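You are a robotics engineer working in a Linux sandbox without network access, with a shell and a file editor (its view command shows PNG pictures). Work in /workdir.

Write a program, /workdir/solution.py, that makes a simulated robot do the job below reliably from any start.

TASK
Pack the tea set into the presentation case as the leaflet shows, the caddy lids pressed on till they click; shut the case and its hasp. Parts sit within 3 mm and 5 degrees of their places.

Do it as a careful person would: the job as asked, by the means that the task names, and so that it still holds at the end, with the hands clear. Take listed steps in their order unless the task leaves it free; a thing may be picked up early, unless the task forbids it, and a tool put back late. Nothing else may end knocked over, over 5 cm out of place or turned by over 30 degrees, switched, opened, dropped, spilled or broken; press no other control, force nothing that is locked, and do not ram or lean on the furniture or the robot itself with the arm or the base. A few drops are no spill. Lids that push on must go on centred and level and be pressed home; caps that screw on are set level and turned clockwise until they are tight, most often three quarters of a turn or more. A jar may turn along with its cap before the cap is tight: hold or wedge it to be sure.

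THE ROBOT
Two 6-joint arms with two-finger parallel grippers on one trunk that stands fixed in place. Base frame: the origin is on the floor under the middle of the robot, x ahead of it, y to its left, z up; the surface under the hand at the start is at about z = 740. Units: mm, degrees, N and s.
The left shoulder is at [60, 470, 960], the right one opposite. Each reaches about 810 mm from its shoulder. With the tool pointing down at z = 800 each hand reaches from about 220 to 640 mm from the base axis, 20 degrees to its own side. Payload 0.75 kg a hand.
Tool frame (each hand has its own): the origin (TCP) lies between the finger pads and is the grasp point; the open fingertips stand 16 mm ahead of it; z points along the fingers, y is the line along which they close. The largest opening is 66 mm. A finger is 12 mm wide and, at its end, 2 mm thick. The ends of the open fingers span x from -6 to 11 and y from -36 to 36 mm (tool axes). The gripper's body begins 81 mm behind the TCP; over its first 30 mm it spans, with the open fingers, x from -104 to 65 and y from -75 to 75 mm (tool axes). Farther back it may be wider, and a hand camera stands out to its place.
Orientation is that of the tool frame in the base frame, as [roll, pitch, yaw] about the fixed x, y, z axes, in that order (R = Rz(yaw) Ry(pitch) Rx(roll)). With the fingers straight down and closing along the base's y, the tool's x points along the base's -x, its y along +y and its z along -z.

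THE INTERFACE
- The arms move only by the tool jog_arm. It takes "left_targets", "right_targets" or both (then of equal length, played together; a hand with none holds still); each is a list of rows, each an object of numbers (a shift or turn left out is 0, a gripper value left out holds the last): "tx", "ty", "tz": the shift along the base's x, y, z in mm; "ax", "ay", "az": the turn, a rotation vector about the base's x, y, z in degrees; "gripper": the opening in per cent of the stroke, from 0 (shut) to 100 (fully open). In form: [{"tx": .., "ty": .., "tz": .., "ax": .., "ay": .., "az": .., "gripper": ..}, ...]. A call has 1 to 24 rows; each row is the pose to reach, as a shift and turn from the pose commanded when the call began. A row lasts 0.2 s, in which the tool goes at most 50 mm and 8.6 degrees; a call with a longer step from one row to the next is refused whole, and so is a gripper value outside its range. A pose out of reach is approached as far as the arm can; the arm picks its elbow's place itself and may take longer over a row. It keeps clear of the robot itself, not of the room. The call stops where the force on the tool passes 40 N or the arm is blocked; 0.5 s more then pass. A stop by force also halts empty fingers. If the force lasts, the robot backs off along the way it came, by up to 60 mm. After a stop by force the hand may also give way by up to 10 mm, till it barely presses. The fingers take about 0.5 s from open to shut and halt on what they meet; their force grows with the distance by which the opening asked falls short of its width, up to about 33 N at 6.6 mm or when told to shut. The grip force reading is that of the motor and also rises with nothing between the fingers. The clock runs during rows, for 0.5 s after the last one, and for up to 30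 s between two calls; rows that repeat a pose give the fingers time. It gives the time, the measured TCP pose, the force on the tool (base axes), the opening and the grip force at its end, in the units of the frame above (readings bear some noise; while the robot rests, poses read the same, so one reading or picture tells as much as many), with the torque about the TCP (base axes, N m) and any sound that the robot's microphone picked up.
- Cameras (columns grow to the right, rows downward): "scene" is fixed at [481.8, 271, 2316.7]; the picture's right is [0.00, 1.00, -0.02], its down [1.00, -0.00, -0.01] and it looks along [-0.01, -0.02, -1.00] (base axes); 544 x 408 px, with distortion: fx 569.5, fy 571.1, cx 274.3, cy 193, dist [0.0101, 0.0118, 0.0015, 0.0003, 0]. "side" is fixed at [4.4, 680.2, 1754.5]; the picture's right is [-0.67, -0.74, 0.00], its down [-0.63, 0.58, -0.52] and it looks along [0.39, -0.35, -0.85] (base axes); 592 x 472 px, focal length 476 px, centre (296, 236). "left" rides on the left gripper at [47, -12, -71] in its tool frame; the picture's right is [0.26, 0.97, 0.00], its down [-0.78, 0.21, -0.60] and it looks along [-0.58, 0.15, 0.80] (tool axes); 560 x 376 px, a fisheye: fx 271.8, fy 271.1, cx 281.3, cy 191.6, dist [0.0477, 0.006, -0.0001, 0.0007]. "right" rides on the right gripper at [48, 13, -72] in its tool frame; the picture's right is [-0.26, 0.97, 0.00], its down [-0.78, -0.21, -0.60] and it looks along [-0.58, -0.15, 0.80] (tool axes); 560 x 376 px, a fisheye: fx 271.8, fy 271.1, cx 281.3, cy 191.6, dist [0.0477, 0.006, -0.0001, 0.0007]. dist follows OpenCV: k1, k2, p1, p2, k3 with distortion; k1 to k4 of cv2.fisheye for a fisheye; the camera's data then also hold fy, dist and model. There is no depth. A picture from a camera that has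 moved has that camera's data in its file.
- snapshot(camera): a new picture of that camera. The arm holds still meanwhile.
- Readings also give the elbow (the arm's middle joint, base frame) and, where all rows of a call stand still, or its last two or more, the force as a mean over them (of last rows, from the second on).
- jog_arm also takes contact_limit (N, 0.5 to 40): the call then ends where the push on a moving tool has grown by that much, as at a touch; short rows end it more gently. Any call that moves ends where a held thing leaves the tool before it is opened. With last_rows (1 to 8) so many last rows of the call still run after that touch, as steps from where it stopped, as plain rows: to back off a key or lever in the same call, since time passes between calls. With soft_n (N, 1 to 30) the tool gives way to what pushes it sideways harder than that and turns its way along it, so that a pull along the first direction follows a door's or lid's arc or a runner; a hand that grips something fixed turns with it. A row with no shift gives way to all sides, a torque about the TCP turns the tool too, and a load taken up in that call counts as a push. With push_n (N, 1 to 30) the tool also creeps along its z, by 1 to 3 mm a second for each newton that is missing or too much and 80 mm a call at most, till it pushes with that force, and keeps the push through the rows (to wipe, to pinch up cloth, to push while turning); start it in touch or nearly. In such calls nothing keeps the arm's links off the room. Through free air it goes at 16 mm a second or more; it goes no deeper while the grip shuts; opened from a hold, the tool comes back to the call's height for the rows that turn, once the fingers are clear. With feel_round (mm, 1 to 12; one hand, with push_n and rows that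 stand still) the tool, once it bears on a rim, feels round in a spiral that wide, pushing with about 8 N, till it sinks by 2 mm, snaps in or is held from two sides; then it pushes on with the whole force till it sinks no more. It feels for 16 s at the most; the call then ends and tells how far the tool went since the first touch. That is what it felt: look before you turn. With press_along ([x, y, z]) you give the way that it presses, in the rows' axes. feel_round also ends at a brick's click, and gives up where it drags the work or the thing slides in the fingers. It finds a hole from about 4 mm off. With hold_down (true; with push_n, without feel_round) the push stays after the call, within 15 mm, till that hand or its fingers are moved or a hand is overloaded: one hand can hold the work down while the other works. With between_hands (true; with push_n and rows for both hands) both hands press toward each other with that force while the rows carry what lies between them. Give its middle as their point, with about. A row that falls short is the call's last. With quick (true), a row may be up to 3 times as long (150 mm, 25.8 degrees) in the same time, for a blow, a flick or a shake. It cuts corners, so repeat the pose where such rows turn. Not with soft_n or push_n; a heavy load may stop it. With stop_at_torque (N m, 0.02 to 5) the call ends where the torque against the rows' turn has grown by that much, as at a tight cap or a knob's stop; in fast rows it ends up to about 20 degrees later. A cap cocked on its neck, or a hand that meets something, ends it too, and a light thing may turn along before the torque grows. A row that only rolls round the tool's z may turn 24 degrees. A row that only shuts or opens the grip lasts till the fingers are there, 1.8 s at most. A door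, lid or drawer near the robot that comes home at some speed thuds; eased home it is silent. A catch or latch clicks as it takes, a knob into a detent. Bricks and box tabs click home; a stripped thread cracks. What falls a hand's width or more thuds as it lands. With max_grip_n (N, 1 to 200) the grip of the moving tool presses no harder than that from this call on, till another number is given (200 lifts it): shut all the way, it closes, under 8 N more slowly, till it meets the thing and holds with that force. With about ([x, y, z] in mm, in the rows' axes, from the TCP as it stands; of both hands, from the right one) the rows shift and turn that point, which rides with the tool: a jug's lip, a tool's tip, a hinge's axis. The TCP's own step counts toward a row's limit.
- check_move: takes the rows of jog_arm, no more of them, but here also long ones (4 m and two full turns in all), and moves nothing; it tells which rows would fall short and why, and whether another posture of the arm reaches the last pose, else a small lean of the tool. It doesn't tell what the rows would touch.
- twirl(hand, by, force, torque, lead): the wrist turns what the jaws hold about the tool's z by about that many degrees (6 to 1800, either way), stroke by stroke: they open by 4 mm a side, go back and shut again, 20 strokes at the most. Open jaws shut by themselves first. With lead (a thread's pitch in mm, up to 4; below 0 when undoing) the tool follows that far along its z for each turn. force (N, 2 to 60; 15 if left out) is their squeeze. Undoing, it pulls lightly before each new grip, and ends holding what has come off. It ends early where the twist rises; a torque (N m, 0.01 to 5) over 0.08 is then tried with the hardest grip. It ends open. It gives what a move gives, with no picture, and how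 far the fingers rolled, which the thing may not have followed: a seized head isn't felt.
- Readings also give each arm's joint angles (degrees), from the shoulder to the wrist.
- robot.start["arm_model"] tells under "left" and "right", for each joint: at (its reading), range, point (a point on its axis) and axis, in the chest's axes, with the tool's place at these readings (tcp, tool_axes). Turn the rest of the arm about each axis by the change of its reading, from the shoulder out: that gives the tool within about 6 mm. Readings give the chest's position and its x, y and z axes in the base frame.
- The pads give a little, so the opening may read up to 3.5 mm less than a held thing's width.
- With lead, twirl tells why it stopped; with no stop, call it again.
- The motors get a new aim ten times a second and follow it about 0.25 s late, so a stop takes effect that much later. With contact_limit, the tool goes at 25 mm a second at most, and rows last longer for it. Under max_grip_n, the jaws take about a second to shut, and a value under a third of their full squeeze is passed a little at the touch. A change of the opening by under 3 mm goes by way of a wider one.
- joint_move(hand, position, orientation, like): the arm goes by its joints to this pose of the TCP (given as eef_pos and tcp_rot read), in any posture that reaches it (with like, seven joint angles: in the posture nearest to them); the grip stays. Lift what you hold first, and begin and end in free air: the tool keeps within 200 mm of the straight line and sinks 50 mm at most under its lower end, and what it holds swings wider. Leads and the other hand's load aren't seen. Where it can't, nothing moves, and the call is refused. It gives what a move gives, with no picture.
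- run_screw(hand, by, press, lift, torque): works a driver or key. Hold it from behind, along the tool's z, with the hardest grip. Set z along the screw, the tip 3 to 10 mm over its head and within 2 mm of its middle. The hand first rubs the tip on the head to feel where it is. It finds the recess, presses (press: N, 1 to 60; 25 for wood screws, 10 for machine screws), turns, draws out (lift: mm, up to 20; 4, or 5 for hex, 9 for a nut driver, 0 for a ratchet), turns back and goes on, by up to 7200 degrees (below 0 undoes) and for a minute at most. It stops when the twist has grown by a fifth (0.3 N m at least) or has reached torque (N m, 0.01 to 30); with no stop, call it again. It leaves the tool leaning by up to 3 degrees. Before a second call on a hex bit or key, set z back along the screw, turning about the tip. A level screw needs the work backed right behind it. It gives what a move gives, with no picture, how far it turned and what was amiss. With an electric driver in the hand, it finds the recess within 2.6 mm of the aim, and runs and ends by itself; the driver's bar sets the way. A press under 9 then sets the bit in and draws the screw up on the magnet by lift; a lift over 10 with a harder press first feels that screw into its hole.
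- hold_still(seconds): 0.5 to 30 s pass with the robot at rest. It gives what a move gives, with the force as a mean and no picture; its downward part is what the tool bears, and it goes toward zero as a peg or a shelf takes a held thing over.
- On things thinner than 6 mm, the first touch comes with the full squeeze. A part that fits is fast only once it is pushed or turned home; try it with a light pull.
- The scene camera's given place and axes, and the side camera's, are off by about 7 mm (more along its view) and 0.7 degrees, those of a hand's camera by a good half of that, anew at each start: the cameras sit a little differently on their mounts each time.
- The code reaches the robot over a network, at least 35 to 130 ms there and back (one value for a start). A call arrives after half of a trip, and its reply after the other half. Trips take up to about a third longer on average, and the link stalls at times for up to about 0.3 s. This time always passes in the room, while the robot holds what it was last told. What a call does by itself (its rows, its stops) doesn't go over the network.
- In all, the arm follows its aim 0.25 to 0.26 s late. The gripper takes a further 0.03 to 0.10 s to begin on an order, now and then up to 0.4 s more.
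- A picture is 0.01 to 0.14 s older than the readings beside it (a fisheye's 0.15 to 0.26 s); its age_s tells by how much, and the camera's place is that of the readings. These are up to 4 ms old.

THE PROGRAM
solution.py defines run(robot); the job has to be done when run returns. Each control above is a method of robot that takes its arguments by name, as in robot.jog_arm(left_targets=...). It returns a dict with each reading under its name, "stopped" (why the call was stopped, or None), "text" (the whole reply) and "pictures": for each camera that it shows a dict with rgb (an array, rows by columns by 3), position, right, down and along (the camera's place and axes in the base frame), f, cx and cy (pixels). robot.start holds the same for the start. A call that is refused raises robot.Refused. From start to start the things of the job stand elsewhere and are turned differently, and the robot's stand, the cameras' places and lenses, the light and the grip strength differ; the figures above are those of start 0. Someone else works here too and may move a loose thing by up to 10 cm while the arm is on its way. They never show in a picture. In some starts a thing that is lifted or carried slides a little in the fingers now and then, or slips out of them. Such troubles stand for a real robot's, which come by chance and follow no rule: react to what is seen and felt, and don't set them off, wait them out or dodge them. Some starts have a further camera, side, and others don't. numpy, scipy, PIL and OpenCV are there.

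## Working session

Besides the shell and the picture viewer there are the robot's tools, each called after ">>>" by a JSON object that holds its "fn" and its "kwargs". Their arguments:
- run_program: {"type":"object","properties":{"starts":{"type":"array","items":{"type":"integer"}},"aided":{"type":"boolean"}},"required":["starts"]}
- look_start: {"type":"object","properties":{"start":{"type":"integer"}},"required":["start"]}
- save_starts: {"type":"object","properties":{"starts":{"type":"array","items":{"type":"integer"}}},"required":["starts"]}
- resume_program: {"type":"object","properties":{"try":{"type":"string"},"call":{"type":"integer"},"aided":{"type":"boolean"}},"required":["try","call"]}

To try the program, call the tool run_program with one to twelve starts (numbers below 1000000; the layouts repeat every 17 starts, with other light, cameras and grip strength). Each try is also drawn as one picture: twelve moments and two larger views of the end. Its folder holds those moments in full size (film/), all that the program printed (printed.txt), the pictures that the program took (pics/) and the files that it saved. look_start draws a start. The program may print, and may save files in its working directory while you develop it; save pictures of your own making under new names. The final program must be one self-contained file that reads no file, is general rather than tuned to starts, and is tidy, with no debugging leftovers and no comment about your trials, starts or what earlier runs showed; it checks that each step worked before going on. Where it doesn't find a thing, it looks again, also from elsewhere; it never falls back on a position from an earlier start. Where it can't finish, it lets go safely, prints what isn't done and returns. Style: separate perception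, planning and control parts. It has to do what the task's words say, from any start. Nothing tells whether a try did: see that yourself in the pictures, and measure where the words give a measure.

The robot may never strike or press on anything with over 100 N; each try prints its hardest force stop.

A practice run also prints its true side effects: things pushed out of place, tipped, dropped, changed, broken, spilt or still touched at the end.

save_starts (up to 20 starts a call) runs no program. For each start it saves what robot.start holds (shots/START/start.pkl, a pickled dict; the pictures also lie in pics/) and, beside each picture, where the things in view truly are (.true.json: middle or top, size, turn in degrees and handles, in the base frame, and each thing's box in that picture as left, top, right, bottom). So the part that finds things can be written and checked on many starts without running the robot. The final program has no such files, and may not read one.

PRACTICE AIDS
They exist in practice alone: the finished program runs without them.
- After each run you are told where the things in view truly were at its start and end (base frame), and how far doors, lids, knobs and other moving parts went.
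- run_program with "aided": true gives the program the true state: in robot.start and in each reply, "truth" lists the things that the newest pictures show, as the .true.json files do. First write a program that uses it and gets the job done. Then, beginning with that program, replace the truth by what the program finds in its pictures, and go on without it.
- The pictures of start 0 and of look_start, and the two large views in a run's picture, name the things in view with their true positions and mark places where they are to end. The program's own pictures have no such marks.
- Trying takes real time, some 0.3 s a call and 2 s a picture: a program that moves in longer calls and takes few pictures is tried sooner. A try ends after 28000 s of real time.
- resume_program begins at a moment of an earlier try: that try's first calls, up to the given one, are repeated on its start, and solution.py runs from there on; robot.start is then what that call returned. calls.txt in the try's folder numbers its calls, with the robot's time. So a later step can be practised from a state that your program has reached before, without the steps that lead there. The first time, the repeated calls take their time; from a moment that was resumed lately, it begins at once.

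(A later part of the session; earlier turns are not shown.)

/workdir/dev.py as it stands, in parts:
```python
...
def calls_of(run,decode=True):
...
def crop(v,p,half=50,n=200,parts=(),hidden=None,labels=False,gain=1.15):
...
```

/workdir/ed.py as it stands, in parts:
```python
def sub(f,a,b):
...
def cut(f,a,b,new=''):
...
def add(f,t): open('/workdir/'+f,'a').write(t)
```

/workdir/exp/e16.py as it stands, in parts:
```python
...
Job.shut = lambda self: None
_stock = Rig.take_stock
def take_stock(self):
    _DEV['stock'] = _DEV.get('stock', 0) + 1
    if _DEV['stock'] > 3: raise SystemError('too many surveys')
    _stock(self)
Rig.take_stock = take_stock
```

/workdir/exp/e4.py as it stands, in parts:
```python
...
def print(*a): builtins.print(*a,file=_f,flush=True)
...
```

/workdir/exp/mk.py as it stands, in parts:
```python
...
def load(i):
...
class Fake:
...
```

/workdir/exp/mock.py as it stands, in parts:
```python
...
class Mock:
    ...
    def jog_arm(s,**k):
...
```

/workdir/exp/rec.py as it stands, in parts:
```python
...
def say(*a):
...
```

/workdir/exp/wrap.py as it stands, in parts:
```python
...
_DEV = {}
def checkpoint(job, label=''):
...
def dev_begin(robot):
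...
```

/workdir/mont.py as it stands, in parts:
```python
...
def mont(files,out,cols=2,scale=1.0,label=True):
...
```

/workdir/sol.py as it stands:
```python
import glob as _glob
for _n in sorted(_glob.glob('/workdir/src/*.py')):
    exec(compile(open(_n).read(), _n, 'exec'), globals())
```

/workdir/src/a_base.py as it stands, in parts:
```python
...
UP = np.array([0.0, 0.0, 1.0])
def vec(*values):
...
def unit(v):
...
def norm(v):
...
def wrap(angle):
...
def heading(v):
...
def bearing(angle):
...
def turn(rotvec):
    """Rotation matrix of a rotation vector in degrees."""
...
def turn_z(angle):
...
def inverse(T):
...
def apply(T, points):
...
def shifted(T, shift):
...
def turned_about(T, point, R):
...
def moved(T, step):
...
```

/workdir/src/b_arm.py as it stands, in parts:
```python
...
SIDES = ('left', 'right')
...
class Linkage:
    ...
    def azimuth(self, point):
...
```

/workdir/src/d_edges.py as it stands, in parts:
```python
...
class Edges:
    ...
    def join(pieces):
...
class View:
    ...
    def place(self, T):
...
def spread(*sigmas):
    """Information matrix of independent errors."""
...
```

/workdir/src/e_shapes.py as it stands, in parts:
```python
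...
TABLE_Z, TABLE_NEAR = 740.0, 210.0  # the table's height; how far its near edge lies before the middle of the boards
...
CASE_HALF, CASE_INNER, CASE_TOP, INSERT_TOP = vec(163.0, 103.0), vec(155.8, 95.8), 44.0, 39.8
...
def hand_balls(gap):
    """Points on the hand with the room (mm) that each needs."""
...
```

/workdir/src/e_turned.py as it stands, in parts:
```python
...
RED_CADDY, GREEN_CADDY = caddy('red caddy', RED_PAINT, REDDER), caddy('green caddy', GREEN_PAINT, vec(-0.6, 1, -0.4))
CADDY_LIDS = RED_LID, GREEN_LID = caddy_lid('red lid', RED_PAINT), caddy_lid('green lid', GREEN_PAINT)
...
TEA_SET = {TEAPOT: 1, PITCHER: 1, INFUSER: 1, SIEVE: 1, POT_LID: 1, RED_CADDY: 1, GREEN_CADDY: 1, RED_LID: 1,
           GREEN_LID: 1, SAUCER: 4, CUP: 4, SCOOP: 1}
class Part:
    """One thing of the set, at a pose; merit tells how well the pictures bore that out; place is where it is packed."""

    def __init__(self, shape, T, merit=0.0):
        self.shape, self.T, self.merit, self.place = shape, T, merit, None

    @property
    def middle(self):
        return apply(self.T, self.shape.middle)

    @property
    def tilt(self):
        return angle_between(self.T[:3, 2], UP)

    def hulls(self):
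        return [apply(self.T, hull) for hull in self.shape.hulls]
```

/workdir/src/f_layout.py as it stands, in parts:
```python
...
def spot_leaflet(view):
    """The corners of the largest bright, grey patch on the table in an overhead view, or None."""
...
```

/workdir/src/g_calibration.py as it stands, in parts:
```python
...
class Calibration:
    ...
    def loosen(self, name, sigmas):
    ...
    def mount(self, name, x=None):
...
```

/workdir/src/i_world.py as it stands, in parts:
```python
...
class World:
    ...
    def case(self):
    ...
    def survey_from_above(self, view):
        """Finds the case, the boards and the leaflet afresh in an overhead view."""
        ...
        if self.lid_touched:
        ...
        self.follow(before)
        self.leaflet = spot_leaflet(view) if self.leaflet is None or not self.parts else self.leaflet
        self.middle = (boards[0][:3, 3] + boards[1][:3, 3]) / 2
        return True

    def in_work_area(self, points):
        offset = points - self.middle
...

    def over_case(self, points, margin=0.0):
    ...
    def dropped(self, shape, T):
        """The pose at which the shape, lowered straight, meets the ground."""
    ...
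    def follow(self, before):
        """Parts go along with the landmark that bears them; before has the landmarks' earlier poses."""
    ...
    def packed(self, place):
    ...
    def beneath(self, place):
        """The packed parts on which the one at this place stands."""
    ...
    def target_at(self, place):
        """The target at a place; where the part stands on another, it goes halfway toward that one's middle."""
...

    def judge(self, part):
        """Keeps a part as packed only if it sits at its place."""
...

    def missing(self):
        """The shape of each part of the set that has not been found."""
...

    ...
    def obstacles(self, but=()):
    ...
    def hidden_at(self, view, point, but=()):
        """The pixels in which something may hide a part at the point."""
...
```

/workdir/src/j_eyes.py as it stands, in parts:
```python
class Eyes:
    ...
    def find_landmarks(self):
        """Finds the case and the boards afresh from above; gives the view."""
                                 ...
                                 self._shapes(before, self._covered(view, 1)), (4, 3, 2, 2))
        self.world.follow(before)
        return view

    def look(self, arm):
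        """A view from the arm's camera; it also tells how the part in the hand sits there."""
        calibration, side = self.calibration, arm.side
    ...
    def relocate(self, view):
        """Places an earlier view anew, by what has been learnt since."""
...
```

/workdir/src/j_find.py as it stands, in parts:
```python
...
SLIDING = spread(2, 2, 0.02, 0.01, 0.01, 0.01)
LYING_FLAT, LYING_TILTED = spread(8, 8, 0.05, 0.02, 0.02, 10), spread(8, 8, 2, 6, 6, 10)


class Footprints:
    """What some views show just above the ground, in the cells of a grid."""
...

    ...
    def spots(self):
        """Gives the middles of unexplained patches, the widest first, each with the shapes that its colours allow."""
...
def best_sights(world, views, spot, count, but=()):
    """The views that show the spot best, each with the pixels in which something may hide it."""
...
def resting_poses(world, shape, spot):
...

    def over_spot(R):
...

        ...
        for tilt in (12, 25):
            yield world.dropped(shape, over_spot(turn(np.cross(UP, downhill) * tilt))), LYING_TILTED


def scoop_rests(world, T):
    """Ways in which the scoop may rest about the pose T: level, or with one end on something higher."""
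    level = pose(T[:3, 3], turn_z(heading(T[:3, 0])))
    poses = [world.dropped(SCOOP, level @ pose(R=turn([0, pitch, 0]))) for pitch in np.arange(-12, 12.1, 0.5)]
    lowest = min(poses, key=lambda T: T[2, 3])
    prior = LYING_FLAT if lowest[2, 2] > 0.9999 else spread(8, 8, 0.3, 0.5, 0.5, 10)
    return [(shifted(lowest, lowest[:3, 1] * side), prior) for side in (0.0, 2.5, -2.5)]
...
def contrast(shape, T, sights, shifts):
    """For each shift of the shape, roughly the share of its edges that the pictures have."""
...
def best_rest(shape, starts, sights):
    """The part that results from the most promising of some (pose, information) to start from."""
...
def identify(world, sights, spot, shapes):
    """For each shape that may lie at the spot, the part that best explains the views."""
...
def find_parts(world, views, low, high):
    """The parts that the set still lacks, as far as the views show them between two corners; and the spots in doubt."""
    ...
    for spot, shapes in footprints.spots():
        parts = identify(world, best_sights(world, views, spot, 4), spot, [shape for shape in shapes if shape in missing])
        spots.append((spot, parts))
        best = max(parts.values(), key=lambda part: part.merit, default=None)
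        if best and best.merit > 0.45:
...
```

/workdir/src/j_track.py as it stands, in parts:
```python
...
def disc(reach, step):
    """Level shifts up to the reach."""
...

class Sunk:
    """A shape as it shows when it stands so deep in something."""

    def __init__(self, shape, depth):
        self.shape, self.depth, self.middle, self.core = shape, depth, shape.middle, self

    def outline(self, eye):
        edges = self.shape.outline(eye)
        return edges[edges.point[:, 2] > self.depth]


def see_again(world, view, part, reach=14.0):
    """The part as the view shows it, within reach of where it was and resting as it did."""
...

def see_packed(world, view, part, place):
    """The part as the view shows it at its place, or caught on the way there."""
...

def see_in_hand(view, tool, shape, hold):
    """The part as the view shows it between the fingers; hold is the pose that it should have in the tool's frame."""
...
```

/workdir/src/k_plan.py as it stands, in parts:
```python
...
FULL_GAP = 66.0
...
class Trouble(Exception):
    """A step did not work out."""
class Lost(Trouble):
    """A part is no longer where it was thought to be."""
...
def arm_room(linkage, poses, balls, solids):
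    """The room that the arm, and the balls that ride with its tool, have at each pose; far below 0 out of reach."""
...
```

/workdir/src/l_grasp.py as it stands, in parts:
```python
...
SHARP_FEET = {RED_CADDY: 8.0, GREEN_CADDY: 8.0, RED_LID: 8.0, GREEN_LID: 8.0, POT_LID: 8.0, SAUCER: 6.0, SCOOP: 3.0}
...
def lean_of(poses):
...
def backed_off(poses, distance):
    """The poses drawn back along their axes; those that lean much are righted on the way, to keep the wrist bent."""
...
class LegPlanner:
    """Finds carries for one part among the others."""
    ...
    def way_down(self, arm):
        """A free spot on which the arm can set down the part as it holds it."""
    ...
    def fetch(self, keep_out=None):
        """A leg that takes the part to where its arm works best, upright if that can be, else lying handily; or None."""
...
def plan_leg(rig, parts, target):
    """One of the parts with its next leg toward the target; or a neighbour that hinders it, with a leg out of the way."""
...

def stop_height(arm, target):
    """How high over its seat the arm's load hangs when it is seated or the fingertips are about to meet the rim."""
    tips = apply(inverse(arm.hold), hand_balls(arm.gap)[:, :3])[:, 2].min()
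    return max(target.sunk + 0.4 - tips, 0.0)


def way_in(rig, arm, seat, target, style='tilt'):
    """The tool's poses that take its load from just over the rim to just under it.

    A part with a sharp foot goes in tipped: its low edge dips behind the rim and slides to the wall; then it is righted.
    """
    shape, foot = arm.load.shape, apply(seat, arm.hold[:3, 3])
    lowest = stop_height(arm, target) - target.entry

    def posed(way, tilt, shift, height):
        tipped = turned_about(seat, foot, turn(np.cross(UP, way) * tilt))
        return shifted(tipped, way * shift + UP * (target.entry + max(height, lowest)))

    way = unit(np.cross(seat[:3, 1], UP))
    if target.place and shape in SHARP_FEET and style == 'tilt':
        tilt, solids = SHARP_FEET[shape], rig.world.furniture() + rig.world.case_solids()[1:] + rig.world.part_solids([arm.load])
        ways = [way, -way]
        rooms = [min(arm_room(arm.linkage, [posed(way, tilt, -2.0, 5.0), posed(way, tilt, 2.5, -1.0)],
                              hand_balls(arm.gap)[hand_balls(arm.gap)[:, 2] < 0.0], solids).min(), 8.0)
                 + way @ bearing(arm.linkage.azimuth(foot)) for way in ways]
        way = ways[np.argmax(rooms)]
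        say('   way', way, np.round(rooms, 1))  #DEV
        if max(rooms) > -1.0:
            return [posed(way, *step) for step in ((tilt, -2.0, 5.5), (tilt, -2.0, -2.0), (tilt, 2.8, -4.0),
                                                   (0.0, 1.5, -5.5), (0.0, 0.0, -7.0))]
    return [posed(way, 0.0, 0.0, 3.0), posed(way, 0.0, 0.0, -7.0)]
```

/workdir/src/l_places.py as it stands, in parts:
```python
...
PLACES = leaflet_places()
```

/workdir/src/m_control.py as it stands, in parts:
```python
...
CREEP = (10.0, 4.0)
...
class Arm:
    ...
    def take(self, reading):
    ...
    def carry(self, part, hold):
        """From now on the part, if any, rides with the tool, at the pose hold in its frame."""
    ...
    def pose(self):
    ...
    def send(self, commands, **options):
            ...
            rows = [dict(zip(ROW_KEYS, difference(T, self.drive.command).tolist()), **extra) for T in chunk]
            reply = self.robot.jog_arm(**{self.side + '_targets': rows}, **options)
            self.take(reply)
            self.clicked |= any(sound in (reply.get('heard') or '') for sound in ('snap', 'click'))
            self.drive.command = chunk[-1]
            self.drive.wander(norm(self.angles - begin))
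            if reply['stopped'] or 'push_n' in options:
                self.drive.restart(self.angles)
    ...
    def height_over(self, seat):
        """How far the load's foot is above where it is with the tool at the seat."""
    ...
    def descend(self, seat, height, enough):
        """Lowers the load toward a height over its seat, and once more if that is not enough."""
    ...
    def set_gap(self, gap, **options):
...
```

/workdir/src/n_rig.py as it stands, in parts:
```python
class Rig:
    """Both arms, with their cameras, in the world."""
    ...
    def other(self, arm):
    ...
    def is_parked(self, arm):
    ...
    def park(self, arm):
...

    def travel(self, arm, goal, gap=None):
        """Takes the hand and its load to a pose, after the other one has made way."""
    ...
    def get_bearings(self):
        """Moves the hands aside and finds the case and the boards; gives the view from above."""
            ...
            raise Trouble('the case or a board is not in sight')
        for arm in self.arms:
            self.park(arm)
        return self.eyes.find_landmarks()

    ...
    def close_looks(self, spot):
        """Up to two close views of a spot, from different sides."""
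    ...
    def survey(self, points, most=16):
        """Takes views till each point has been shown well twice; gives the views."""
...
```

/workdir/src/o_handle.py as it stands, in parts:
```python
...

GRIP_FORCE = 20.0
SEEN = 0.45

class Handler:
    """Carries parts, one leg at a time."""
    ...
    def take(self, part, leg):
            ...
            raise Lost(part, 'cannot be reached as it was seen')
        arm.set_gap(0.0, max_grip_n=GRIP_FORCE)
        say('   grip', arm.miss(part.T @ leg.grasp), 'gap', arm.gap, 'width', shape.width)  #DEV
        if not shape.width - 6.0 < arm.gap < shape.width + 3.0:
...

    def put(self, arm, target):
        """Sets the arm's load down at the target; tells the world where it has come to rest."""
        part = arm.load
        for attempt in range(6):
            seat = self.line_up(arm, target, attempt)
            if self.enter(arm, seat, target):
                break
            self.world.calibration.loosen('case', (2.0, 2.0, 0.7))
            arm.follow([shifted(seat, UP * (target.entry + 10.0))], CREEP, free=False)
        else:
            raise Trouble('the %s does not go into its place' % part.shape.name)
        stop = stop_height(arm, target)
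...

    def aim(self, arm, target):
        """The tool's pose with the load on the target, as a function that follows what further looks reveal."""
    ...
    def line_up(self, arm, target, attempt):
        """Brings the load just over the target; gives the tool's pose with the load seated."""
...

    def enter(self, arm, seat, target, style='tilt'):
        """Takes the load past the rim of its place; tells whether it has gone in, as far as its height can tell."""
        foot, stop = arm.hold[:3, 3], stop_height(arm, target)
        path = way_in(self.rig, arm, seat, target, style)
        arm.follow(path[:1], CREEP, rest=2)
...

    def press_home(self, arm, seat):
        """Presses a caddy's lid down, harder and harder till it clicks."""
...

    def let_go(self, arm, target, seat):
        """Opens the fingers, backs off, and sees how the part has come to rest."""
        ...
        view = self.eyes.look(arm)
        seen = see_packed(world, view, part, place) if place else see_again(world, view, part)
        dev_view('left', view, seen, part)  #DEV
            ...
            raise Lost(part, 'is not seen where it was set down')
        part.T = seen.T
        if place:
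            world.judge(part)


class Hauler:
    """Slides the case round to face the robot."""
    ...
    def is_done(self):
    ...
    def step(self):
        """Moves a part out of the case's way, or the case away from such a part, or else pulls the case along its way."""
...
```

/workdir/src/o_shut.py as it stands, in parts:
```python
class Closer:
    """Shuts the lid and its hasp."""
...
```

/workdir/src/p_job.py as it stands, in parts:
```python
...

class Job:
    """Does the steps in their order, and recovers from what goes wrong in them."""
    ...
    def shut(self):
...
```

```bash
cd /workdir && cat > /tmp/p3.py <<'E'
from ed import *
cut('src/l_grasp.py','def stop_height(arm, target):',None,'''def stop_height(arm, target):
    """How high over its seat the arm's load hangs when it is seated or the fingertips are about to meet the rim."""
    tips = apply(inverse(arm.hold), hand_balls(arm.gap)[:, :3])[:, 2].min()
    return max(target.sunk + 0.4 - tips, 0.0) if target.sunk or not target.place else 0.0


def way_in(rig, arm, seat, target):
    """The tool's poses that take its load from just over the rim to just under it.

    A part with a sharp foot goes in tipped: its low edge dips past the rim and slides to the wall; then it is righted.
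    In a well the low edge leads; a lid that goes over a neck trails it.
    """
    shape, foot = arm.load.shape, apply(seat, arm.hold[:3, 3])
    lowest = stop_height(arm, target) - target.entry

    def posed(way, tilt, shift, height):
        tipped = turned_about(seat, foot, turn(np.cross(UP, way) * (tilt if target.sunk else -tilt)))
        return shifted(tipped, way * shift + UP * (target.entry + max(height, lowest)))

    way = unit(np.cross(seat[:3, 1], UP))
    if target.place and shape in SHARP_FEET:
        tilt, ways = SHARP_FEET[shape], [way, -way]
        balls, solids = hand_balls(arm.gap), rig.world.obstacles([arm.load])
        rooms = [min(arm_room(arm.linkage, [posed(way, tilt, -2.0, 5.0), posed(way, tilt, 2.5, -1.0)],
                              balls[balls[:, 2] < 0.0], solids).min(), 8.0)
                 + way @ bearing(arm.linkage.azimuth(foot)) for way in ways]
        way = ways[np.argmax(rooms)]
        say('   way', way, np.round(rooms, 1))  #DEV
        if max(rooms) > -1.0:
            return [posed(way, *step) for step in ((tilt, -2.0, 5.5), (tilt, -2.0, -2.0), (tilt, 2.8, -4.0),
                                                   (0.0, 1.5, -5.5), (0.0, 0.0, -7.0))]
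    return [posed(way, 0.0, 0.0, 3.0), posed(way, 0.0, 0.0, -7.0)]
''')
f='src/o_handle.py'
sub(f,"GRIP_FORCE = 20.0\n","GRIP_FORCE, FIRM_GRIP = 20.0, 32.0\nTINS = (RED_CADDY, GREEN_CADDY) + CADDY_LIDS\n")
sub(f,"arm.set_gap(0.0, max_grip_n=GRIP_FORCE)\n        say('   grip', arm.miss(part.T","arm.set_gap(0.0, max_grip_n=FIRM_GRIP if shape in TINS else GRIP_FORCE)\n        say('   grip', arm.miss(part.T")
cut(f,"    def put(self, arm, target):","    def aim(self",'''    def put(self, arm, target):
        """Sets the arm's load down at the target; tells the world where it has come to rest."""
        for attempt in range(6):
            seat = self.line_up(arm, target, attempt)
            if self.enter(arm, seat, target) and self.bring_home(arm, seat, target):
                return self.let_go(arm, target, seat)
            self.world.calibration.loosen('case', (2.0, 2.0, 0.7))
            arm.follow([shifted(seat, UP * (target.entry + 10.0))], CREEP, free=False)
        raise Trouble('the %s does not go into its place' % arm.load.shape.name)

''')
sub(f,"def enter(self, arm, seat, target, style='tilt'):","def enter(self, arm, seat, target):")
sub(f,"way_in(self.rig, arm, seat, target, style)","way_in(self.rig, arm, seat, target)")
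cut(f,"    def press_home(self, arm, seat):","    def let_go(",'''    def bring_home(self, arm, seat, target):
        """Takes the load the rest of its way down; tells whether it may be let go."""
        if target.place and arm.load.shape in CADDY_LIDS:
            return self.press_home(arm, seat)
        stop = stop_height(arm, target)
        if arm.height_over(seat) > stop + 1.5:
            arm.descend(seat, stop, stop + 2.0)
        return True

    def press_home(self, arm, seat):
        """Presses a caddy's lid down, harder and harder, till it clicks or goes astray; tells whether it has clicked."""
        inward = -bearing(arm.linkage.azimuth(seat[:3, 3]))
        for depth in (1.0, 8.0, 16.0, 25.0, 35.0):
            if not arm.clicked:
                arm.follow([shifted(seat, depth * (0.25 * inward - UP))], (5.0, 4.0), free=False, rest=3)
            miss = arm.miss(seat, arm.hold[:3, 3])
            say('   pressed', depth, miss, arm.force, arm.clicked)  #DEV
            if arm.clicked or norm(miss[:2]) > 5.0 or not -3.5 < miss[2] < (4.5 if depth > 1.0 else 7.0):
                break
        arm.follow([arm.pose], CREEP, free=False, rest=2)
        self.world.calibration.loosen('case', (2.0, 2.0, 0.7))
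        return arm.clicked

''')
sub(f,"seen = see_packed(world, view, part, place) if place","seen = see_packed(world, [view], part, place) if place")
sub(f,'''        part.T = seen.T
        if place:
            world.judge(part)
''','''        part.T, part.tries = seen.T, part.tries + bool(place)
        if place and part.shape not in CADDY_LIDS and not world.is_seated(part, place, 0.3 * (part.tries - 1)):
            part.place = None
        elif place:
            part.T = pose([*part.middle[:2], place.T[2, 3] + TABLE_Z], turn_z(heading(part.T[:3, 0])))
''')
sub('src/e_turned.py','''    """One thing of the set, at a pose; merit tells how well the pictures bore that out; place is where it is packed."""
''','''    """One thing of the set, at a pose; merit tells how well the pictures bore that out.

    place is where it is packed; tries counts how often it has been set there.
    """
''')
sub('src/e_turned.py',"self.shape, self.T, self.merit, self.place = shape, T, merit, None","self.shape, self.T, self.merit, self.place, self.tries = shape, T, merit, None, 0")
cut('src/i_world.py',"    def judge(self, part):","    def missing(self):",'''    def is_seated(self, part, place, leeway=0.0):
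        """Whether the part is seen to sit at the place, both in the case and on the part that bears it."""
        goal, shape = self.case @ place.T, part.shape
        middles = [goal[:3, 3]] + [base.middle for base in self.beneath(place)[:1]]
        aside = max(norm((part.middle - middle)[:2]) for middle in middles)
        raised = apply(part.T, shape.body[shape.body[:, 2] == 0.0])[:, 2].max() - goal[2, 3]
        turned = 0.0 if shape.round else abs(wrap(2 * (heading(part.T[:3, 0]) - heading(goal[:3, 0])))) / 2
        say('   judged', part.middle - apply(goal, shape.middle), 'tilt %.1f turned %.1f aside %.1f raised %.1f' % (part.tilt, turned, aside, raised))  #DEV
        return max(aside - (2.9 if place.base else 3.6), raised - 5.0, max(part.tilt, turned) - 5.0) < leeway

''')
cut('src/j_track.py',"def see_packed(world, view, part, place):","def see_in_hand(",'''def see_packed(world, views, part, place):
    """The part as the views show it at its place, or caught on the way there."""
    top = apply(part.T, UP * part.shape.height)
    sights = [(view, world.hidden_at(view, top, [part] + world.beneath(place))) for view in views]
    shifts, best = disc(6.0, 1.5), Part(part.shape, part.T)
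    for lift in np.linspace(0.0, place.entry, 2 + int(place.entry / 9.0)):
        shape, T = Sunk(part.shape, UP, place.sunk + 1.0 - lift if place.sunk else -1.0), shifted(part.T, UP * lift)
        T = shifted(T, shifts[contrast(shape, T, sights, shifts).argmax()] * (lift > 0))
        seen = best_rest(shape, [(T, spread(4, 4, 3, 5, 5, 6))], sights)
        if seen.merit > best.merit + 0.04:
            best = Part(part.shape, seen.T, seen.merit)
    return best


''')
cut('src/j_track.py',"class Sunk:","def see_again(",'')
sub('src/j_find.py','''class Footprints:''','''class Sunk:
    """A shape as it shows when it is sunk into something up to a level; up is the upright in its frame."""

    def __init__(self, shape, up, level):
        self.shape, self.up, self.level, self.middle, self.core = shape, up, level, shape.middle, self

    def outline(self, eye):
        edges = self.shape.outline(eye)
        return edges[edges.point @ self.up > self.level]


class Footprints:''')
E
./py /tmp/p3.py; ./lg 023_start9 | grep -n "trouble\|stock\|checkpoint" | tail -32 | cut -c1-200
```

```text
102:  stock [] unsure 0 spots 1 missing ['green caddy']
103:== checkpoint 422 packing the green caddy t 770.1 cpu 154
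105:  stock [] unsure 0 spots 9 missing ['green caddy']
106:  stock [] unsure 0 spots 8 missing ['green caddy']
107:  stock [] unsure 0 spots 5 missing ['green caddy']
108:  stock [] unsure 0 spots 3 missing ['green caddy']
109:== checkpoint 472 packing the green caddy t 862.9 cpu 176
111:  stock [] unsure 0 spots 10 missing ['green caddy']
112:  stock [] unsure 0 spots 8 missing ['green caddy']
113:  stock [] unsure 0 spots 5 missing ['green caddy']
114:  stock [] unsure 0 spots 2 missing ['green caddy']
115:== checkpoint 520 packing the green caddy t 954.4 cpu 197
117:  stock [] unsure 0 spots 10 missing ['green caddy']
118:  stock [] unsure 0 spots 8 missing ['green caddy']
119:  stock [] unsure 0 spots 4 missing ['green caddy']
120:  stock [] unsure 0 spots 2 missing ['green caddy']
121:== checkpoint 570 packing the green caddy t 1054.4 cpu 215
123:  stock [] unsure 0 spots 11 missing ['green caddy']
124:  stock [] unsure 0 spots 9 missing ['green caddy']
125:  stock [] unsure 0 spots 4 missing ['green caddy']
126:  stock [] unsure 0 spots 2 missing ['green caddy']
127:== checkpoint 618 packing the green caddy t 1145.5 cpu 233
129:  stock [] unsure 0 spots 10 missing ['green caddy']
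130:  stock [] unsure 0 spots 8 missing ['green caddy']
131:  stock [] unsure 0 spots 4 missing ['green caddy']
132:  stock [] unsure 0 spots 2 missing ['green caddy']
133:== checkpoint 670 packing the green caddy t 1248.6 cpu 252
135:  stock [] unsure 0 spots 9 missing ['green caddy']
136:  stock [] unsure 0 spots 7 missing ['green caddy']
137:  stock [] unsure 0 spots 3 missing ['green caddy']
138:  stock [] unsure 0 spots 1 missing ['green caddy']
139:== checkpoint 722 end t 1347.0 cpu 271
```

```bash
cd /workdir && cat exp/replay.py | head -50; cat exp/rec.py; grep -n "^def " dev.py
```

```text
"replays a recorded run through solution.py in a scratch folder (valid as long as the same kinds of calls are made)"
import runpy
from dev import *
os.makedirs('/tmp/rp',exist_ok=True); os.chdir('/tmp/rp')
try: runpy.run_path('/workdir/solution.py')['run'](Replay(sys.argv[1]))
except (StopIteration,RuntimeError) as e: print('replay ended',repr(e))

# ---------------- development wrapper (not part of the final program)
import pickle as _pickle
np.set_printoptions(suppress=True, precision=1, linewidth=200)
_LOGF = open('log.txt', 'w')
def say(*a):
    print(*a, file=_LOGF, flush=True)
class Recorder:
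    def __init__(s, robot):
        s._r = robot; s.start = robot.start; s.Refused = robot.Refused; s.n = 0; s.last = robot.start
        s._f = open('calls.pkl', 'wb'); s._put('start', {}, robot.start)
    def _put(s, name, kw, o):
        o = dict(o)
        if o.get('pictures'):
            o['pictures'] = {c: dict(p, rgb=cv2.imencode('.png', np.asarray(p['rgb'])[..., :3], [cv2.IMWRITE_PNG_COMPRESSION, 1])[1].tobytes()) for c, p in o['pictures'].items()}
        _pickle.dump((name, kw, o), s._f); s._f.flush()
    def __getattr__(s, name):
        f = getattr(s._r, name)
        def call(**kw):
            o = f(**kw); s.n += 1; s._put(name, kw, o); s.last = o if 'time_s' in o else s.last
            extra = {k: v for k, v in o.items() if not k.startswith(('left_', 'right_', 'chest')) and k not in ('text', 'pictures', 'truth', 'time_s', 'stops so far') and 'allow a turn' not in k and not k.startswith('stopped in') and v}
            if extra: say('   call', s.n, name, extra)
            return o
        return call
    def note(s, kind, **k):
        _pickle.dump(('note', dict(k, kind=kind, n=s.n), {}), s._f); s._f.flush()
2:def load_src(*names):
7:def shot(i): return pickle.load(open(f'/workdir/shots/{i}/start.pkl','rb'))
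8:def shot_truth(i):
15:def log_of(run): return pickle.load(open(f'/workdir/runs/{run}/log.pkl','rb'))
16:def ortho(g,pic,T,F,xr,yr,z,s=3):
21:def grid(im,xr,yr,s,step=20,col=(255,255,255)):
29:def cal_of(g,run):
34:def gaze(g,v,p,half,n=240,up=(0,0,1)):
42:def calls_of(run,decode=True):
61:def draw(v,items,s=2.0,gain=1.2):
69:def crop(v,p,half=50,n=200,parts=(),hidden=None,labels=False,gain=1.15):
```

```bash
cd /workdir && cat > exp/ck.py <<'E'
"job, views = at(RUN, checkpoint, upto): the job at a checkpoint, with the later calls' readings and looks taken in"
from mk import *
import sol, gzip
sol.say=lambda *a:None
np.set_printoptions(precision=1,suppress=True,linewidth=200)
class L(pickle.Unpickler):
    def persistent_load(s,k):
        if k[0]=='robot': return s.robot
        if k[0]=='g': return getattr(sol,k[1])
        return next(x for x in (TEA_SET if k[0]=='s' else PLACES) if x.name==k[1])
def job_at(run,n,robot=None):
    l=L(gzip.open(f'/workdir/runs/{run}/ck{n}.pkl','rb')); l.robot=robot or Fake(None); job=l.load()
    for p in job.world.parts: p.tries=getattr(p,'tries',0)
    return job
def at(run,n,upto,base=0):
    robot=Fake(None); job=job_at(run,n,robot); rig=job.rig; views=[]; top=None
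    it=(c for c in calls_of(run,False) if c[0]!='note'); next(it)
    for i,(name,k,o) in enumerate(it,1+base):
        if i<=n: continue
        if i>upto: break
        if name=='snapshot': o['pictures']={c:dict(p,rgb=cv2.imdecode(np.frombuffer(p['rgb'],np.uint8),1)) for c,p in o['pictures'].items()}
        robot.o=o
        if name=='jog_arm': rig.arms['right_targets' in k].take(o)
        elif k['camera']=='scene': top=rig.eyes.find_landmarks()
        elif k['camera'] in SIDES: v=rig.eyes.look(rig.arms[k['camera']=='right']); v.n=i; v.truth=o.get('truth'); views.append(v)
    for v in views: rig.eyes.relocate(v)
    return job,views,top
E
cat > exp/t9.py <<'E'
from ck import *
from mont import mont
job,views,top=at('023_start9',422,472); W=job.world
print([(v.n,v.side) for v in views]); print([t for t in views[-1].truth if 'green' in t['name']])
F=Footprints(W,views[:5],W.middle[:2]+(-230,-600),W.middle[:2]+(330,580)); ims=[]
for spot,shapes in F.spots():
    print(spot,W.over_case(spot),[s.name for s in shapes][:3]); S=best_sights(W,views,spot,2)
    ims+= [crop(v,spot,50,250,(),None) for v,_ in S[:2]]
mont(ims[:21],'v/a.png',7,1)
E
./py exp/t9.py
```

```text
[(426, 'left'), (428, 'left'), (430, 'left'), (432, 'left'), (434, 'left'), (436, 'left'), (439, 'right'), (441, 'right'), (443, 'right'), (445, 'right'), (447, 'right'), (449, 'right'), (451, 'right'), (453, 'right'), (455, 'right'), (457, 'right'), (459, 'right'), (461, 'right'), (463, 'right'), (466, 'left'), (468, 'left'), (470, 'left'), (472, 'left')]
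[{'name': 'green caddy', 'centre': [528.0, -156.0, 798.0], 'size': [42.0, 42.0, 58.0], 'yaw': -54.0, 'tilt': 28, 'foot_top_z': [759.0, 838.0]}]
[729. 478. 747.] False ['cup', 'teapot', 'pitcher']
[735. 409. 747.] False ['cup', 'teapot', 'pitcher']
[744. 280. 747.] False ['cup', 'teapot', 'pitcher']
[729. 439. 747.] False ['cup', 'teapot', 'pitcher']
[747. 253. 747.] False ['cup', 'teapot', 'pitcher']
[762. 133. 747.] False ['cup', 'teapot', 'pitcher']
[753. 169. 747.] False ['cup', 'teapot', 'pitcher']
[750. 196. 747.] False ['cup', 'teapot', 'pitcher']
[747. 229. 747.] False ['cup', 'teapot', 'pitcher']
```

View /workdir/v/a.png

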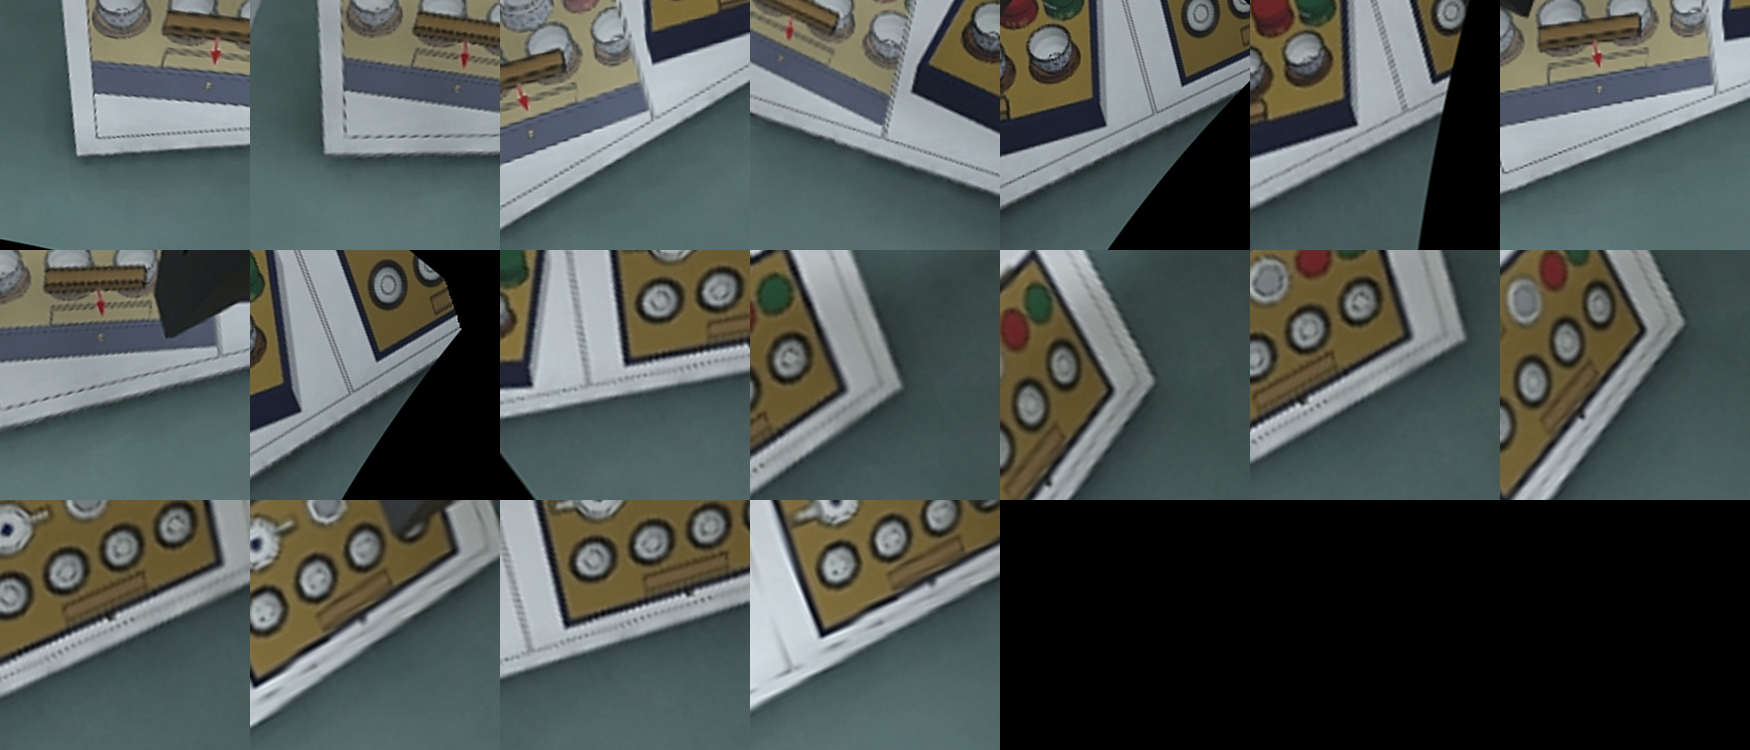

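```bash
cd /workdir && cat > exp/t9.py <<'E'
from ck import *
from mont import mont
job,views,top=at('023_start9',422,472); W=job.world
top.place(job.rig.calibration.mount('scene')); print(W.leaflet, spot_leaflet(top))
W.leaflet=spot_leaflet(top)
F=Footprints(W,views[:13],W.middle[:2]+(-230,-600),W.middle[:2]+(330,580)); ims=[]
for spot,shapes in F.spots():
    print(spot,W.over_case(spot),[s.name for s in shapes][:3])
spot=vec(528,-156,790); ims=[crop(v,spot,60,300,(),None) for v,_ in best_sights(W,views,spot,5)]
ims.append(crop(top,vec(750,300,760),260,300,(),None))
mont(ims,'v/a.png',6,1)
E
./py exp/t9.py
```

```text
[[ 752.  488.  740.]
 [1036.  564.  740.]
 [1036.  124.  740.]
 [ 780.  124.  740.]] [[ 724.  500.  740.]
 [ 996.  576.  740.]
 [1036.  572.  740.]
 [1036.  136.  740.]
 [ 772.  132.  740.]
 [ 744.  228.  740.]]
[ 522.  -149.   786.8] True ['green caddy', 'green lid', 'cup']
```

View /workdir/v/a.png

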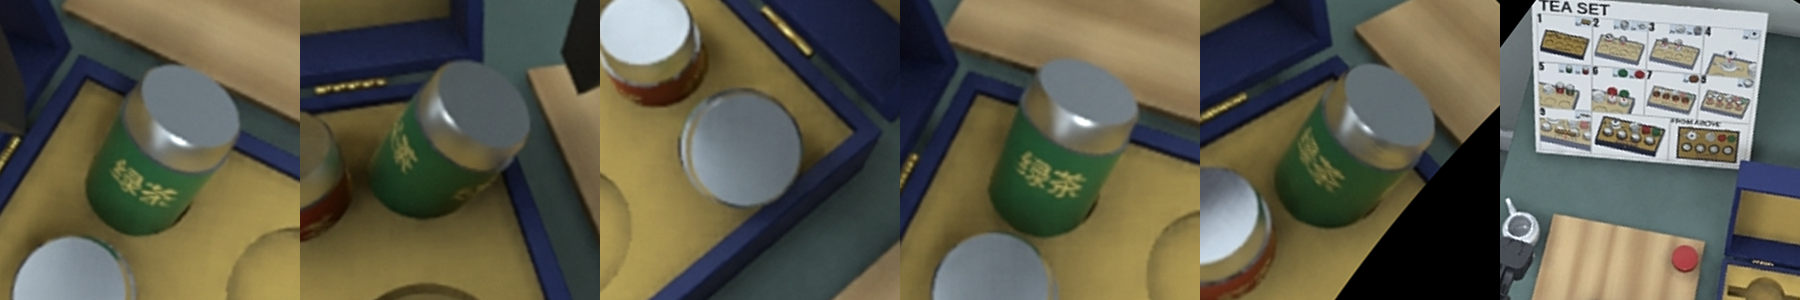

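```bash
cd /workdir && cat > /tmp/p4.py <<'E'
from ed import *
sub('src/i_world.py',"        self.leaflet = spot_leaflet(view) if self.leaflet is None or not self.parts else self.leaflet\n","        self.update_leaflet(view)\n")
sub('src/i_world.py',"    def in_work_area(self, points):",'''    def update_leaflet(self, view):
        """Takes the leaflet's outline from an overhead view, unless that shows less of it than an earlier one."""
        def area(corners):
            return 0.0 if corners is None else cv2.contourArea(np.float32(corners[:, :2]))

        corners = spot_leaflet(view)
        if area(corners) > 0.9 * area(self.leaflet):
            self.leaflet = corners

    def in_work_area(self, points):''')
sub('src/j_eyes.py','''        self.world.follow(before)
        return view

    def look''','''        self.world.follow(before)
        self.world.update_leaflet(view)
        return view

    def look''')
f='src/j_find.py'
sub(f,"LYING_FLAT, LYING_TILTED = spread(8, 8, 0.05, 0.02, 0.02, 10), spread(8, 8, 2, 6, 6, 10)","LYING_FLAT, LYING_TILTED, CAUGHT = spread(8, 8, 0.05, 0.02, 0.02, 10), spread(8, 8, 2, 6, 6, 10), spread(8, 8, 8, 10, 10, 10)")
sub(f,'''            yield world.dropped(shape, over_spot(turn(np.cross(UP, downhill) * tilt))), LYING_TILTED
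''','''            yield world.dropped(shape, over_spot(turn(np.cross(UP, downhill) * tilt))), LYING_TILTED
    if world.over_case(spot, 10.0):
        top = max([TABLE_Z + INSERT_TOP] + [apply(part.T, UP * part.shape.height)[2] for part in world.parts
                                            if norm((part.middle - spot)[:2]) < 45.0])
        for tilt, yaw in [(0, 0)] + [(tilt, yaw) for tilt in (15, 30, 50) for yaw in range(0, 360, 45)]:
            T = over_spot(turn_z(yaw) @ turn([0, tilt, 0]))
            for level in np.arange(top, TABLE_Z + INSERT_TOP - 0.6 * shape.height, -8.0):
                yield shifted(T, UP * (level - apply(T, shape.body)[:, 2].min())), CAUGHT
''')
sub(f,'''        parts = identify(world, best_sights(world, views, spot, 4), spot, [shape for shape in shapes if shape in missing])
        spots.append((spot, parts))
''','''        shapes = [shape for shape in shapes if shape in missing]
        if not shapes:
            continue
        parts = identify(world, best_sights(world, views, spot, 4), spot, shapes)
        spots.append((spot, parts))
''')
cut('src/p_job.py',"class Job:",None,'''MISHAPS = (Trouble, ValueError, IndexError, cv2.error)


class Job:
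    """Does the steps in their order, and recovers from what goes wrong in them."""

    def __init__(self, robot):
        self.rig = Rig(robot)
        self.world, self.handler = self.rig.world, Handler(self.rig)
        self.inspected = False

    def work(self):
        world, hauler, closer = self.world, Hauler(self.rig), Closer(self.rig)
        self.insist('finding the parts', lambda: world.parts, self.rig.take_stock)
        self.insist('turning the case toward the robot', lambda: any(part.place for part in world.parts) or hauler.is_done(), hauler.step, 16)
        for _ in range(3):
            for place in PLACES:
                self.insist('packing the ' + place.name, lambda: world.packed(place), lambda: self.fill(place), 12)
            self.insist('checking the parts', lambda: self.inspected or self.open_places(), self.inspect)
            if self.inspected:
                break
        else:
            raise Trouble('parts keep leaving their places')
        self.insist('shutting the lid', lambda: not world.lid_angle, closer.lower_lid)
        self.insist('shutting the hasp', lambda: world.hasp_shut, closer.push_hasp)
        self.insist('clearing the hands', lambda: all(map(self.rig.is_parked, self.rig.arms)), self.rig.park_both)

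    def open_places(self):
        return [place for place in PLACES if not self.world.packed(place)]

    def insist(self, what, is_done, step, tries=4):
        """Repeats a step till it is done; after each mishap it recovers first."""
        mishap = None
        for _ in range(tries):
            try:
                if mishap:
                    self.recover(mishap)
                    mishap = None
                if is_done():
                    return
                checkpoint(self, what)  #DEV
                step()
            except MISHAPS as raised:
                mishap = raised
                print('%s: %s' % (what, mishap))
                dev_trouble(mishap)  #DEV
        if mishap or not is_done():
            raise Trouble(what + ' has failed')

    def recover(self, mishap):
        """Frees the hands, and looks again at whatever may have moved."""
        rig, lost = self.rig, mishap.part if isinstance(mishap, Lost) else None
        self.world.parts = [part for part in self.world.parts if part is not lost]
        for arm in rig.arms:
            if arm.load is lost:
                arm.carry(None, None)
            if not rig.is_parked(arm):
                if not arm.load:
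                    arm.set_gap(min(arm.gap + 8.0, FULL_GAP))
                if arm.pose[2, 3] < TABLE_Z + 130.0:
                    arm.follow([shifted(arm.pose, 40.0 * UP) if arm.load else backed_off(arm.pose, 50.0)], CREEP, free=False)
        if lost:
            return rig.take_stock()
        rig.get_bearings()
        for arm in rig.arms:
            if arm.load:
                self.handler.put(arm, LegPlanner(rig, arm.load).way_down(arm))

    def fill(self, place):
        """Carries a part one leg toward the place; what has fallen into the case comes first."""
        world = self.world
        loose = [part for part in world.parts if not part.place]
        fallen = [part for part in loose if world.over_case(part.middle)]
        parts = [part for part in fallen or loose if part.shape is place.shape]
        if fallen and not parts:
            part, leg = fallen[0], LegPlanner(self.rig, fallen[0]).fetch()
            if not leg:
                raise Trouble('no way is found to take the %s out' % part.shape.name)
        elif parts:
            part, leg = plan_leg(self.rig, parts, world.target_at(place))
        else:
            return self.rig.take_stock()
        say(' leg', place.name, leg.arm.side, 'risk %.2f' % leg.risk, 'lean %.0f' % lean_of(part.T @ leg.grasp), 'tilt %.0f' % part.tilt, 'final' if leg.target.place else leg.target.T[:3, 3])  #DEV
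        self.handler.carry(part, leg)

    def inspect(self):
        """Looks at each part that lies uppermost in the case, and closer at one that seems to be off its place."""
        rig, world = self.rig, self.world
        parts = [world.packed(place) for place in PLACES if not any(other.base is place for other in PLACES)]
        tops = np.array([apply(part.T, UP * part.shape.height) for part in parts])
        views = rig.survey(tops)

        def sits(part, views):
            seen = see_packed(world, views, part, part.place)
            say('   inspected', part.place.name, 'merit %.2f' % seen.merit, len(views))  #DEV
            return seen.merit > SEEN and world.is_seated(seen, part.place, 2.0)

        for part, top in zip(parts, tops):
            if not sits(part, [view for view, _ in best_sights(world, views, top, 2)]) and not sits(part, rig.close_looks(top)):
                raise Lost(part, 'has left its place')
        self.inspected = True

    def give_up(self, reason):
        """Sets down what is held, clears the hands, and says what is not done."""
        for _ in range(3):
            try:
                self.recover(reason)
                self.rig.park_both()
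                break
            except MISHAPS as raised:
                reason = raised
        left = ['the %s is not packed' % place.name for place in self.open_places()]
        left += ['the lid is not shut'] * bool(self.world.lid_angle) + ['the hasp is not shut'] * (not self.world.hasp_shut)
        print('Not done: %s.' % '; '.join(left or ['the hands are not clear']))


def run(robot):
    job = Job(robot)
    try:
        job.work()
        print('The tea set is packed; the case and its hasp are shut.')
    except Trouble as trouble:
        print('Giving up: %s.' % trouble)
        job.give_up(trouble)
''')
sub('src/n_rig.py','''    def travel(self, arm, goal''','''    def park_both(self):
        for arm in self.arms:
            self.park(arm)

    def travel(self, arm, goal''')
sub('src/n_rig.py','''        for arm in self.arms:
            self.park(arm)
        return self.eyes.find_landmarks()''','''        self.park_both()
        return self.eyes.find_landmarks()''')
sub('src/m_control.py','''            reply = self.robot.jog_arm(**{self.side + '_targets': rows}, **options)
''','''            try:
                reply = self.robot.jog_arm(**{self.side + '_targets': rows}, **options)
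            except self.robot.Refused as refusal:
                raise Trouble('a move was refused: %s' % refusal)
''')
sub('src/m_control.py',"if reply['stopped'] or 'push_n' in options:","if reply['stopped']:")
add('exp/wrap.py','''def dev_trouble(e):
    import traceback
    say('!! trouble:', e, '' if isinstance(e, Trouble) else traceback.format_exc())
    _DEV['troubles'] = _DEV.get('troubles', 0) + 1
    if _DEV['troubles'] > _DEV.get('most', 7): raise SystemError('too many troubles')
''')
open('exp/e13.py','w').write('''
_stock = Rig.take_stock
def take_stock(self):
    _DEV['stock'] = _DEV.get('stock', 0) + 1
    if _DEV['stock'] > 7: raise SystemError('too many surveys')
    _stock(self)
Rig.take_stock = take_stock
def run(robot):
    robot, job = dev_begin(robot)
    job = job or Job(robot)
    job.inspected = getattr(job, 'inspected', False)
    for p in job.world.parts: p.tries = getattr(p, 'tries', 0)
    try:
        job.work()
        print('DONE')
    except (Trouble, SystemError) as e:
        print('FAILED', e)
    checkpoint(job, 'end')
    print('calls', robot.n, 'cpu %.0f' % time.process_time(), 'case', job.world.case[:2, 3], heading(job.world.case[:3, 0]), 'missing', [s.name for s in job.world.missing()])
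''')
E
./py /tmp/p4.py; cat > exp/t9.py <<'E'
from ck import *
import time
job,views,top=at('023_start9',422,472); W=job.world
t=time.time(); found,doubt=find_parts(W,views[:13],W.middle[:2]+(-230,-600),W.middle[:2]+(330,580))
print([(p.shape.name,p.merit,p.middle,p.tilt) for p in found],doubt,time.time()-t)
W.parts+=found
p,leg=plan_leg(job.rig,found,W.target_at(PLACES[6])); print(leg.risk,leg.arm.side,lean_of(p.T@leg.grasp),leg.target.place)
E
./py exp/t9.py; cat exp/mock.py
```

```text
[('green caddy', np.float64(0.5226069131001857), array([ 520.4, -160.8,  794.5]), 1.325466053671228)] [array([ 522. , -149. ,  786.8])] 3.491757392883301
"planning-level dry run: perfect arms, perception stubbed"
import sys,types
from mk import *
import sol
G=vars(sol)
class Mock:
    class Refused(Exception): pass
    def __init__(s,rig,start):
        s.rig=rig; s.start=start; s.n=0; s.t=0; s.snaps=0
        s.T={a.side:a.linkage.tool(a.angles) for a in rig.arms}; s.gap={a.side:66. for a in rig.arms}; s.last=s.reply()
        for a in rig.arms: a.drive.command=s.T[a.side]; a.robot=s; a.drive.x[:]=0; a.drive.learn=lambda *a:None; a.drive.restart=lambda *a:None
        rig.robot=rig.eyes.robot=s
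    def note(s,*a,**k): pass
    def reply(s):
        o=dict(stopped=None,text='',time_s=s.t)
        for k,T in s.T.items(): o.update({k+'_eef_pos':T[:3,3].copy(),k+'_tcp_rot':Rotation.from_matrix(T[:3,:3]).as_euler('xyz',degrees=True),k+'_finger_gap':s.gap[k],k+'_force':[0,0,0],k+'_finger_force':0.})
        s.last=o; return o
    def jog_arm(s,**k):
        s.n+=1
        for side in SIDES:
            rows=k.get(side+'_targets')
            if rows:
                assert len(rows)<=24; s.t+=.2*len(rows)+.5; r=rows[-1]; s.T[side]=moved(s.T[side],np.array([r.get(x,0) for x in ROW_KEYS]))
                if 'gripper' in r:
                    s.gap0=s.gap[side]; s.gap[side]=r['gripper']*.66
                    if r['gripper']==0 and 'max_grip_n' in k:
                        arm=s.rig.arms[side=='right']; p=min(s.rig.world.parts,key=lambda p:norm(p.middle-arm.pose[:3,3]))
                        s.gap[side]=26 if s.rig.world.lid_touched else p.shape.width-1 if k['max_grip_n']<100 else s.gap0-14
        o=s.reply()
        o['heard']='snap' if s.n%7==0 else None
        return o
    def hold_still(s,**k): return s.reply()
    def snapshot(s,camera):
        s.n+=1; s.snaps+=1; p=dict(s.start['pictures'][camera])
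        if camera!='scene':
            C=s.T[camera]@s.rig.calibration.base[camera]; p.update(position=C[:3,3],right=C[:3,0],down=C[:3,1],along=C[:3,2])
        return dict(s.reply(),pictures={camera:p})
DEEP='deep' in sys.argv
def stub(name,f):
    orig=G[name]
    def g(*a,**k):
        if DEEP: orig(*a,**k)
        return f(*a,**k)
    G[name]=g
stub('see_again',lambda w,v,p,*a,**k:Part(p.shape,w.dropped(p.shape,pose(p.T[:3,3],turn_onto(p.T[:3,2],UP)@p.T[:3,:3])) if 1<p.tilt<22 and getattr(p,'touched',0) else p.T,.9))
stub('see_packed',lambda w,v,p,*a,**k:Part(p.shape,p.T,.9))
def _ih(v,tool,shape,hold): return Part(shape,tool@hold,.9)
stub('see_in_hand',_ih)
_carry=Arm.carry
def carry(s,p,h):
    if p: p.touched=1
    _carry(s,p,h)
Arm.carry=carry
def locate(s,v): v.support={}; v.astray=[]; v.anchor=s.world.case
Eyes.locate=locate
VERB='v' in sys.argv
G['say']=lambda *a:print(*a) if VERB or not str(a[0]).startswith('  ') else None
G['dev_view']=G['checkpoint']=G['dev_note']=G['dev_snap']=lambda *a,**k:None
def _hasp(w,v):
    w.looks=getattr(w,'looks',0)+1; return (5,np.zeros(3)) if w.looks<3 else (90,np.zeros(3))
G['see_hasp']=_hasp
def mock_rig(i):
    rig,D=rig_of(i); return rig,Mock(rig,next(calls_of(RUNS[i]))[2])

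def stock(s): raise SystemExit('stock wanted: '+str([x.name for x in s.world.missing()]))
Rig.take_stock=stock
def bearings(s):
    for a in s.arms: s.park(a)
Rig.get_bearings=bearings
def mock_job(i):
    rig,m=mock_rig(i); rig.world.unknown=[]; rig.world.lid_touched=rig.world.hasp_shut=False; job=Job.__new__(Job); job.rig=rig; job.world=rig.world; job.handler=Handler(rig); return job,m
if __name__=='__main__':
    for i in [int(a) for a in sys.argv[1:] if a.isdigit()]:
        job,m=mock_job(i); t0=time.process_time(); print('=====',i,job.world.case[:2,3],job.world.middle[:2])
        if 'haul' in sys.argv: G['PLACES']=[]
        try: job.work()
        except (Trouble,SystemExit) as e: print('FAILED',e)
        print('calls',m.n,'cpu %.0f'%(time.process_time()-t0),flush=True)Traceback (most recent call last):
  File "/workdir/exp/t9.py", line 7, in <module>
    p,leg=plan_leg(job.rig,found,W.target_at(PLACES[6])); print(leg.risk,leg.arm.side,lean_of(p.T@leg.grasp),leg.target.place)
          ~~~~~~~~^^^^^^^^^^^^^^^^^^^^^^^^^^^^^^^^^^^^^^
  File "/workdir/src/l_grasp.py", line 256, in plan_leg
    raise Trouble('no way is found to take the %s' % parts[0].shape.name)
sol.Trouble: no way is found to take the green caddy
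```

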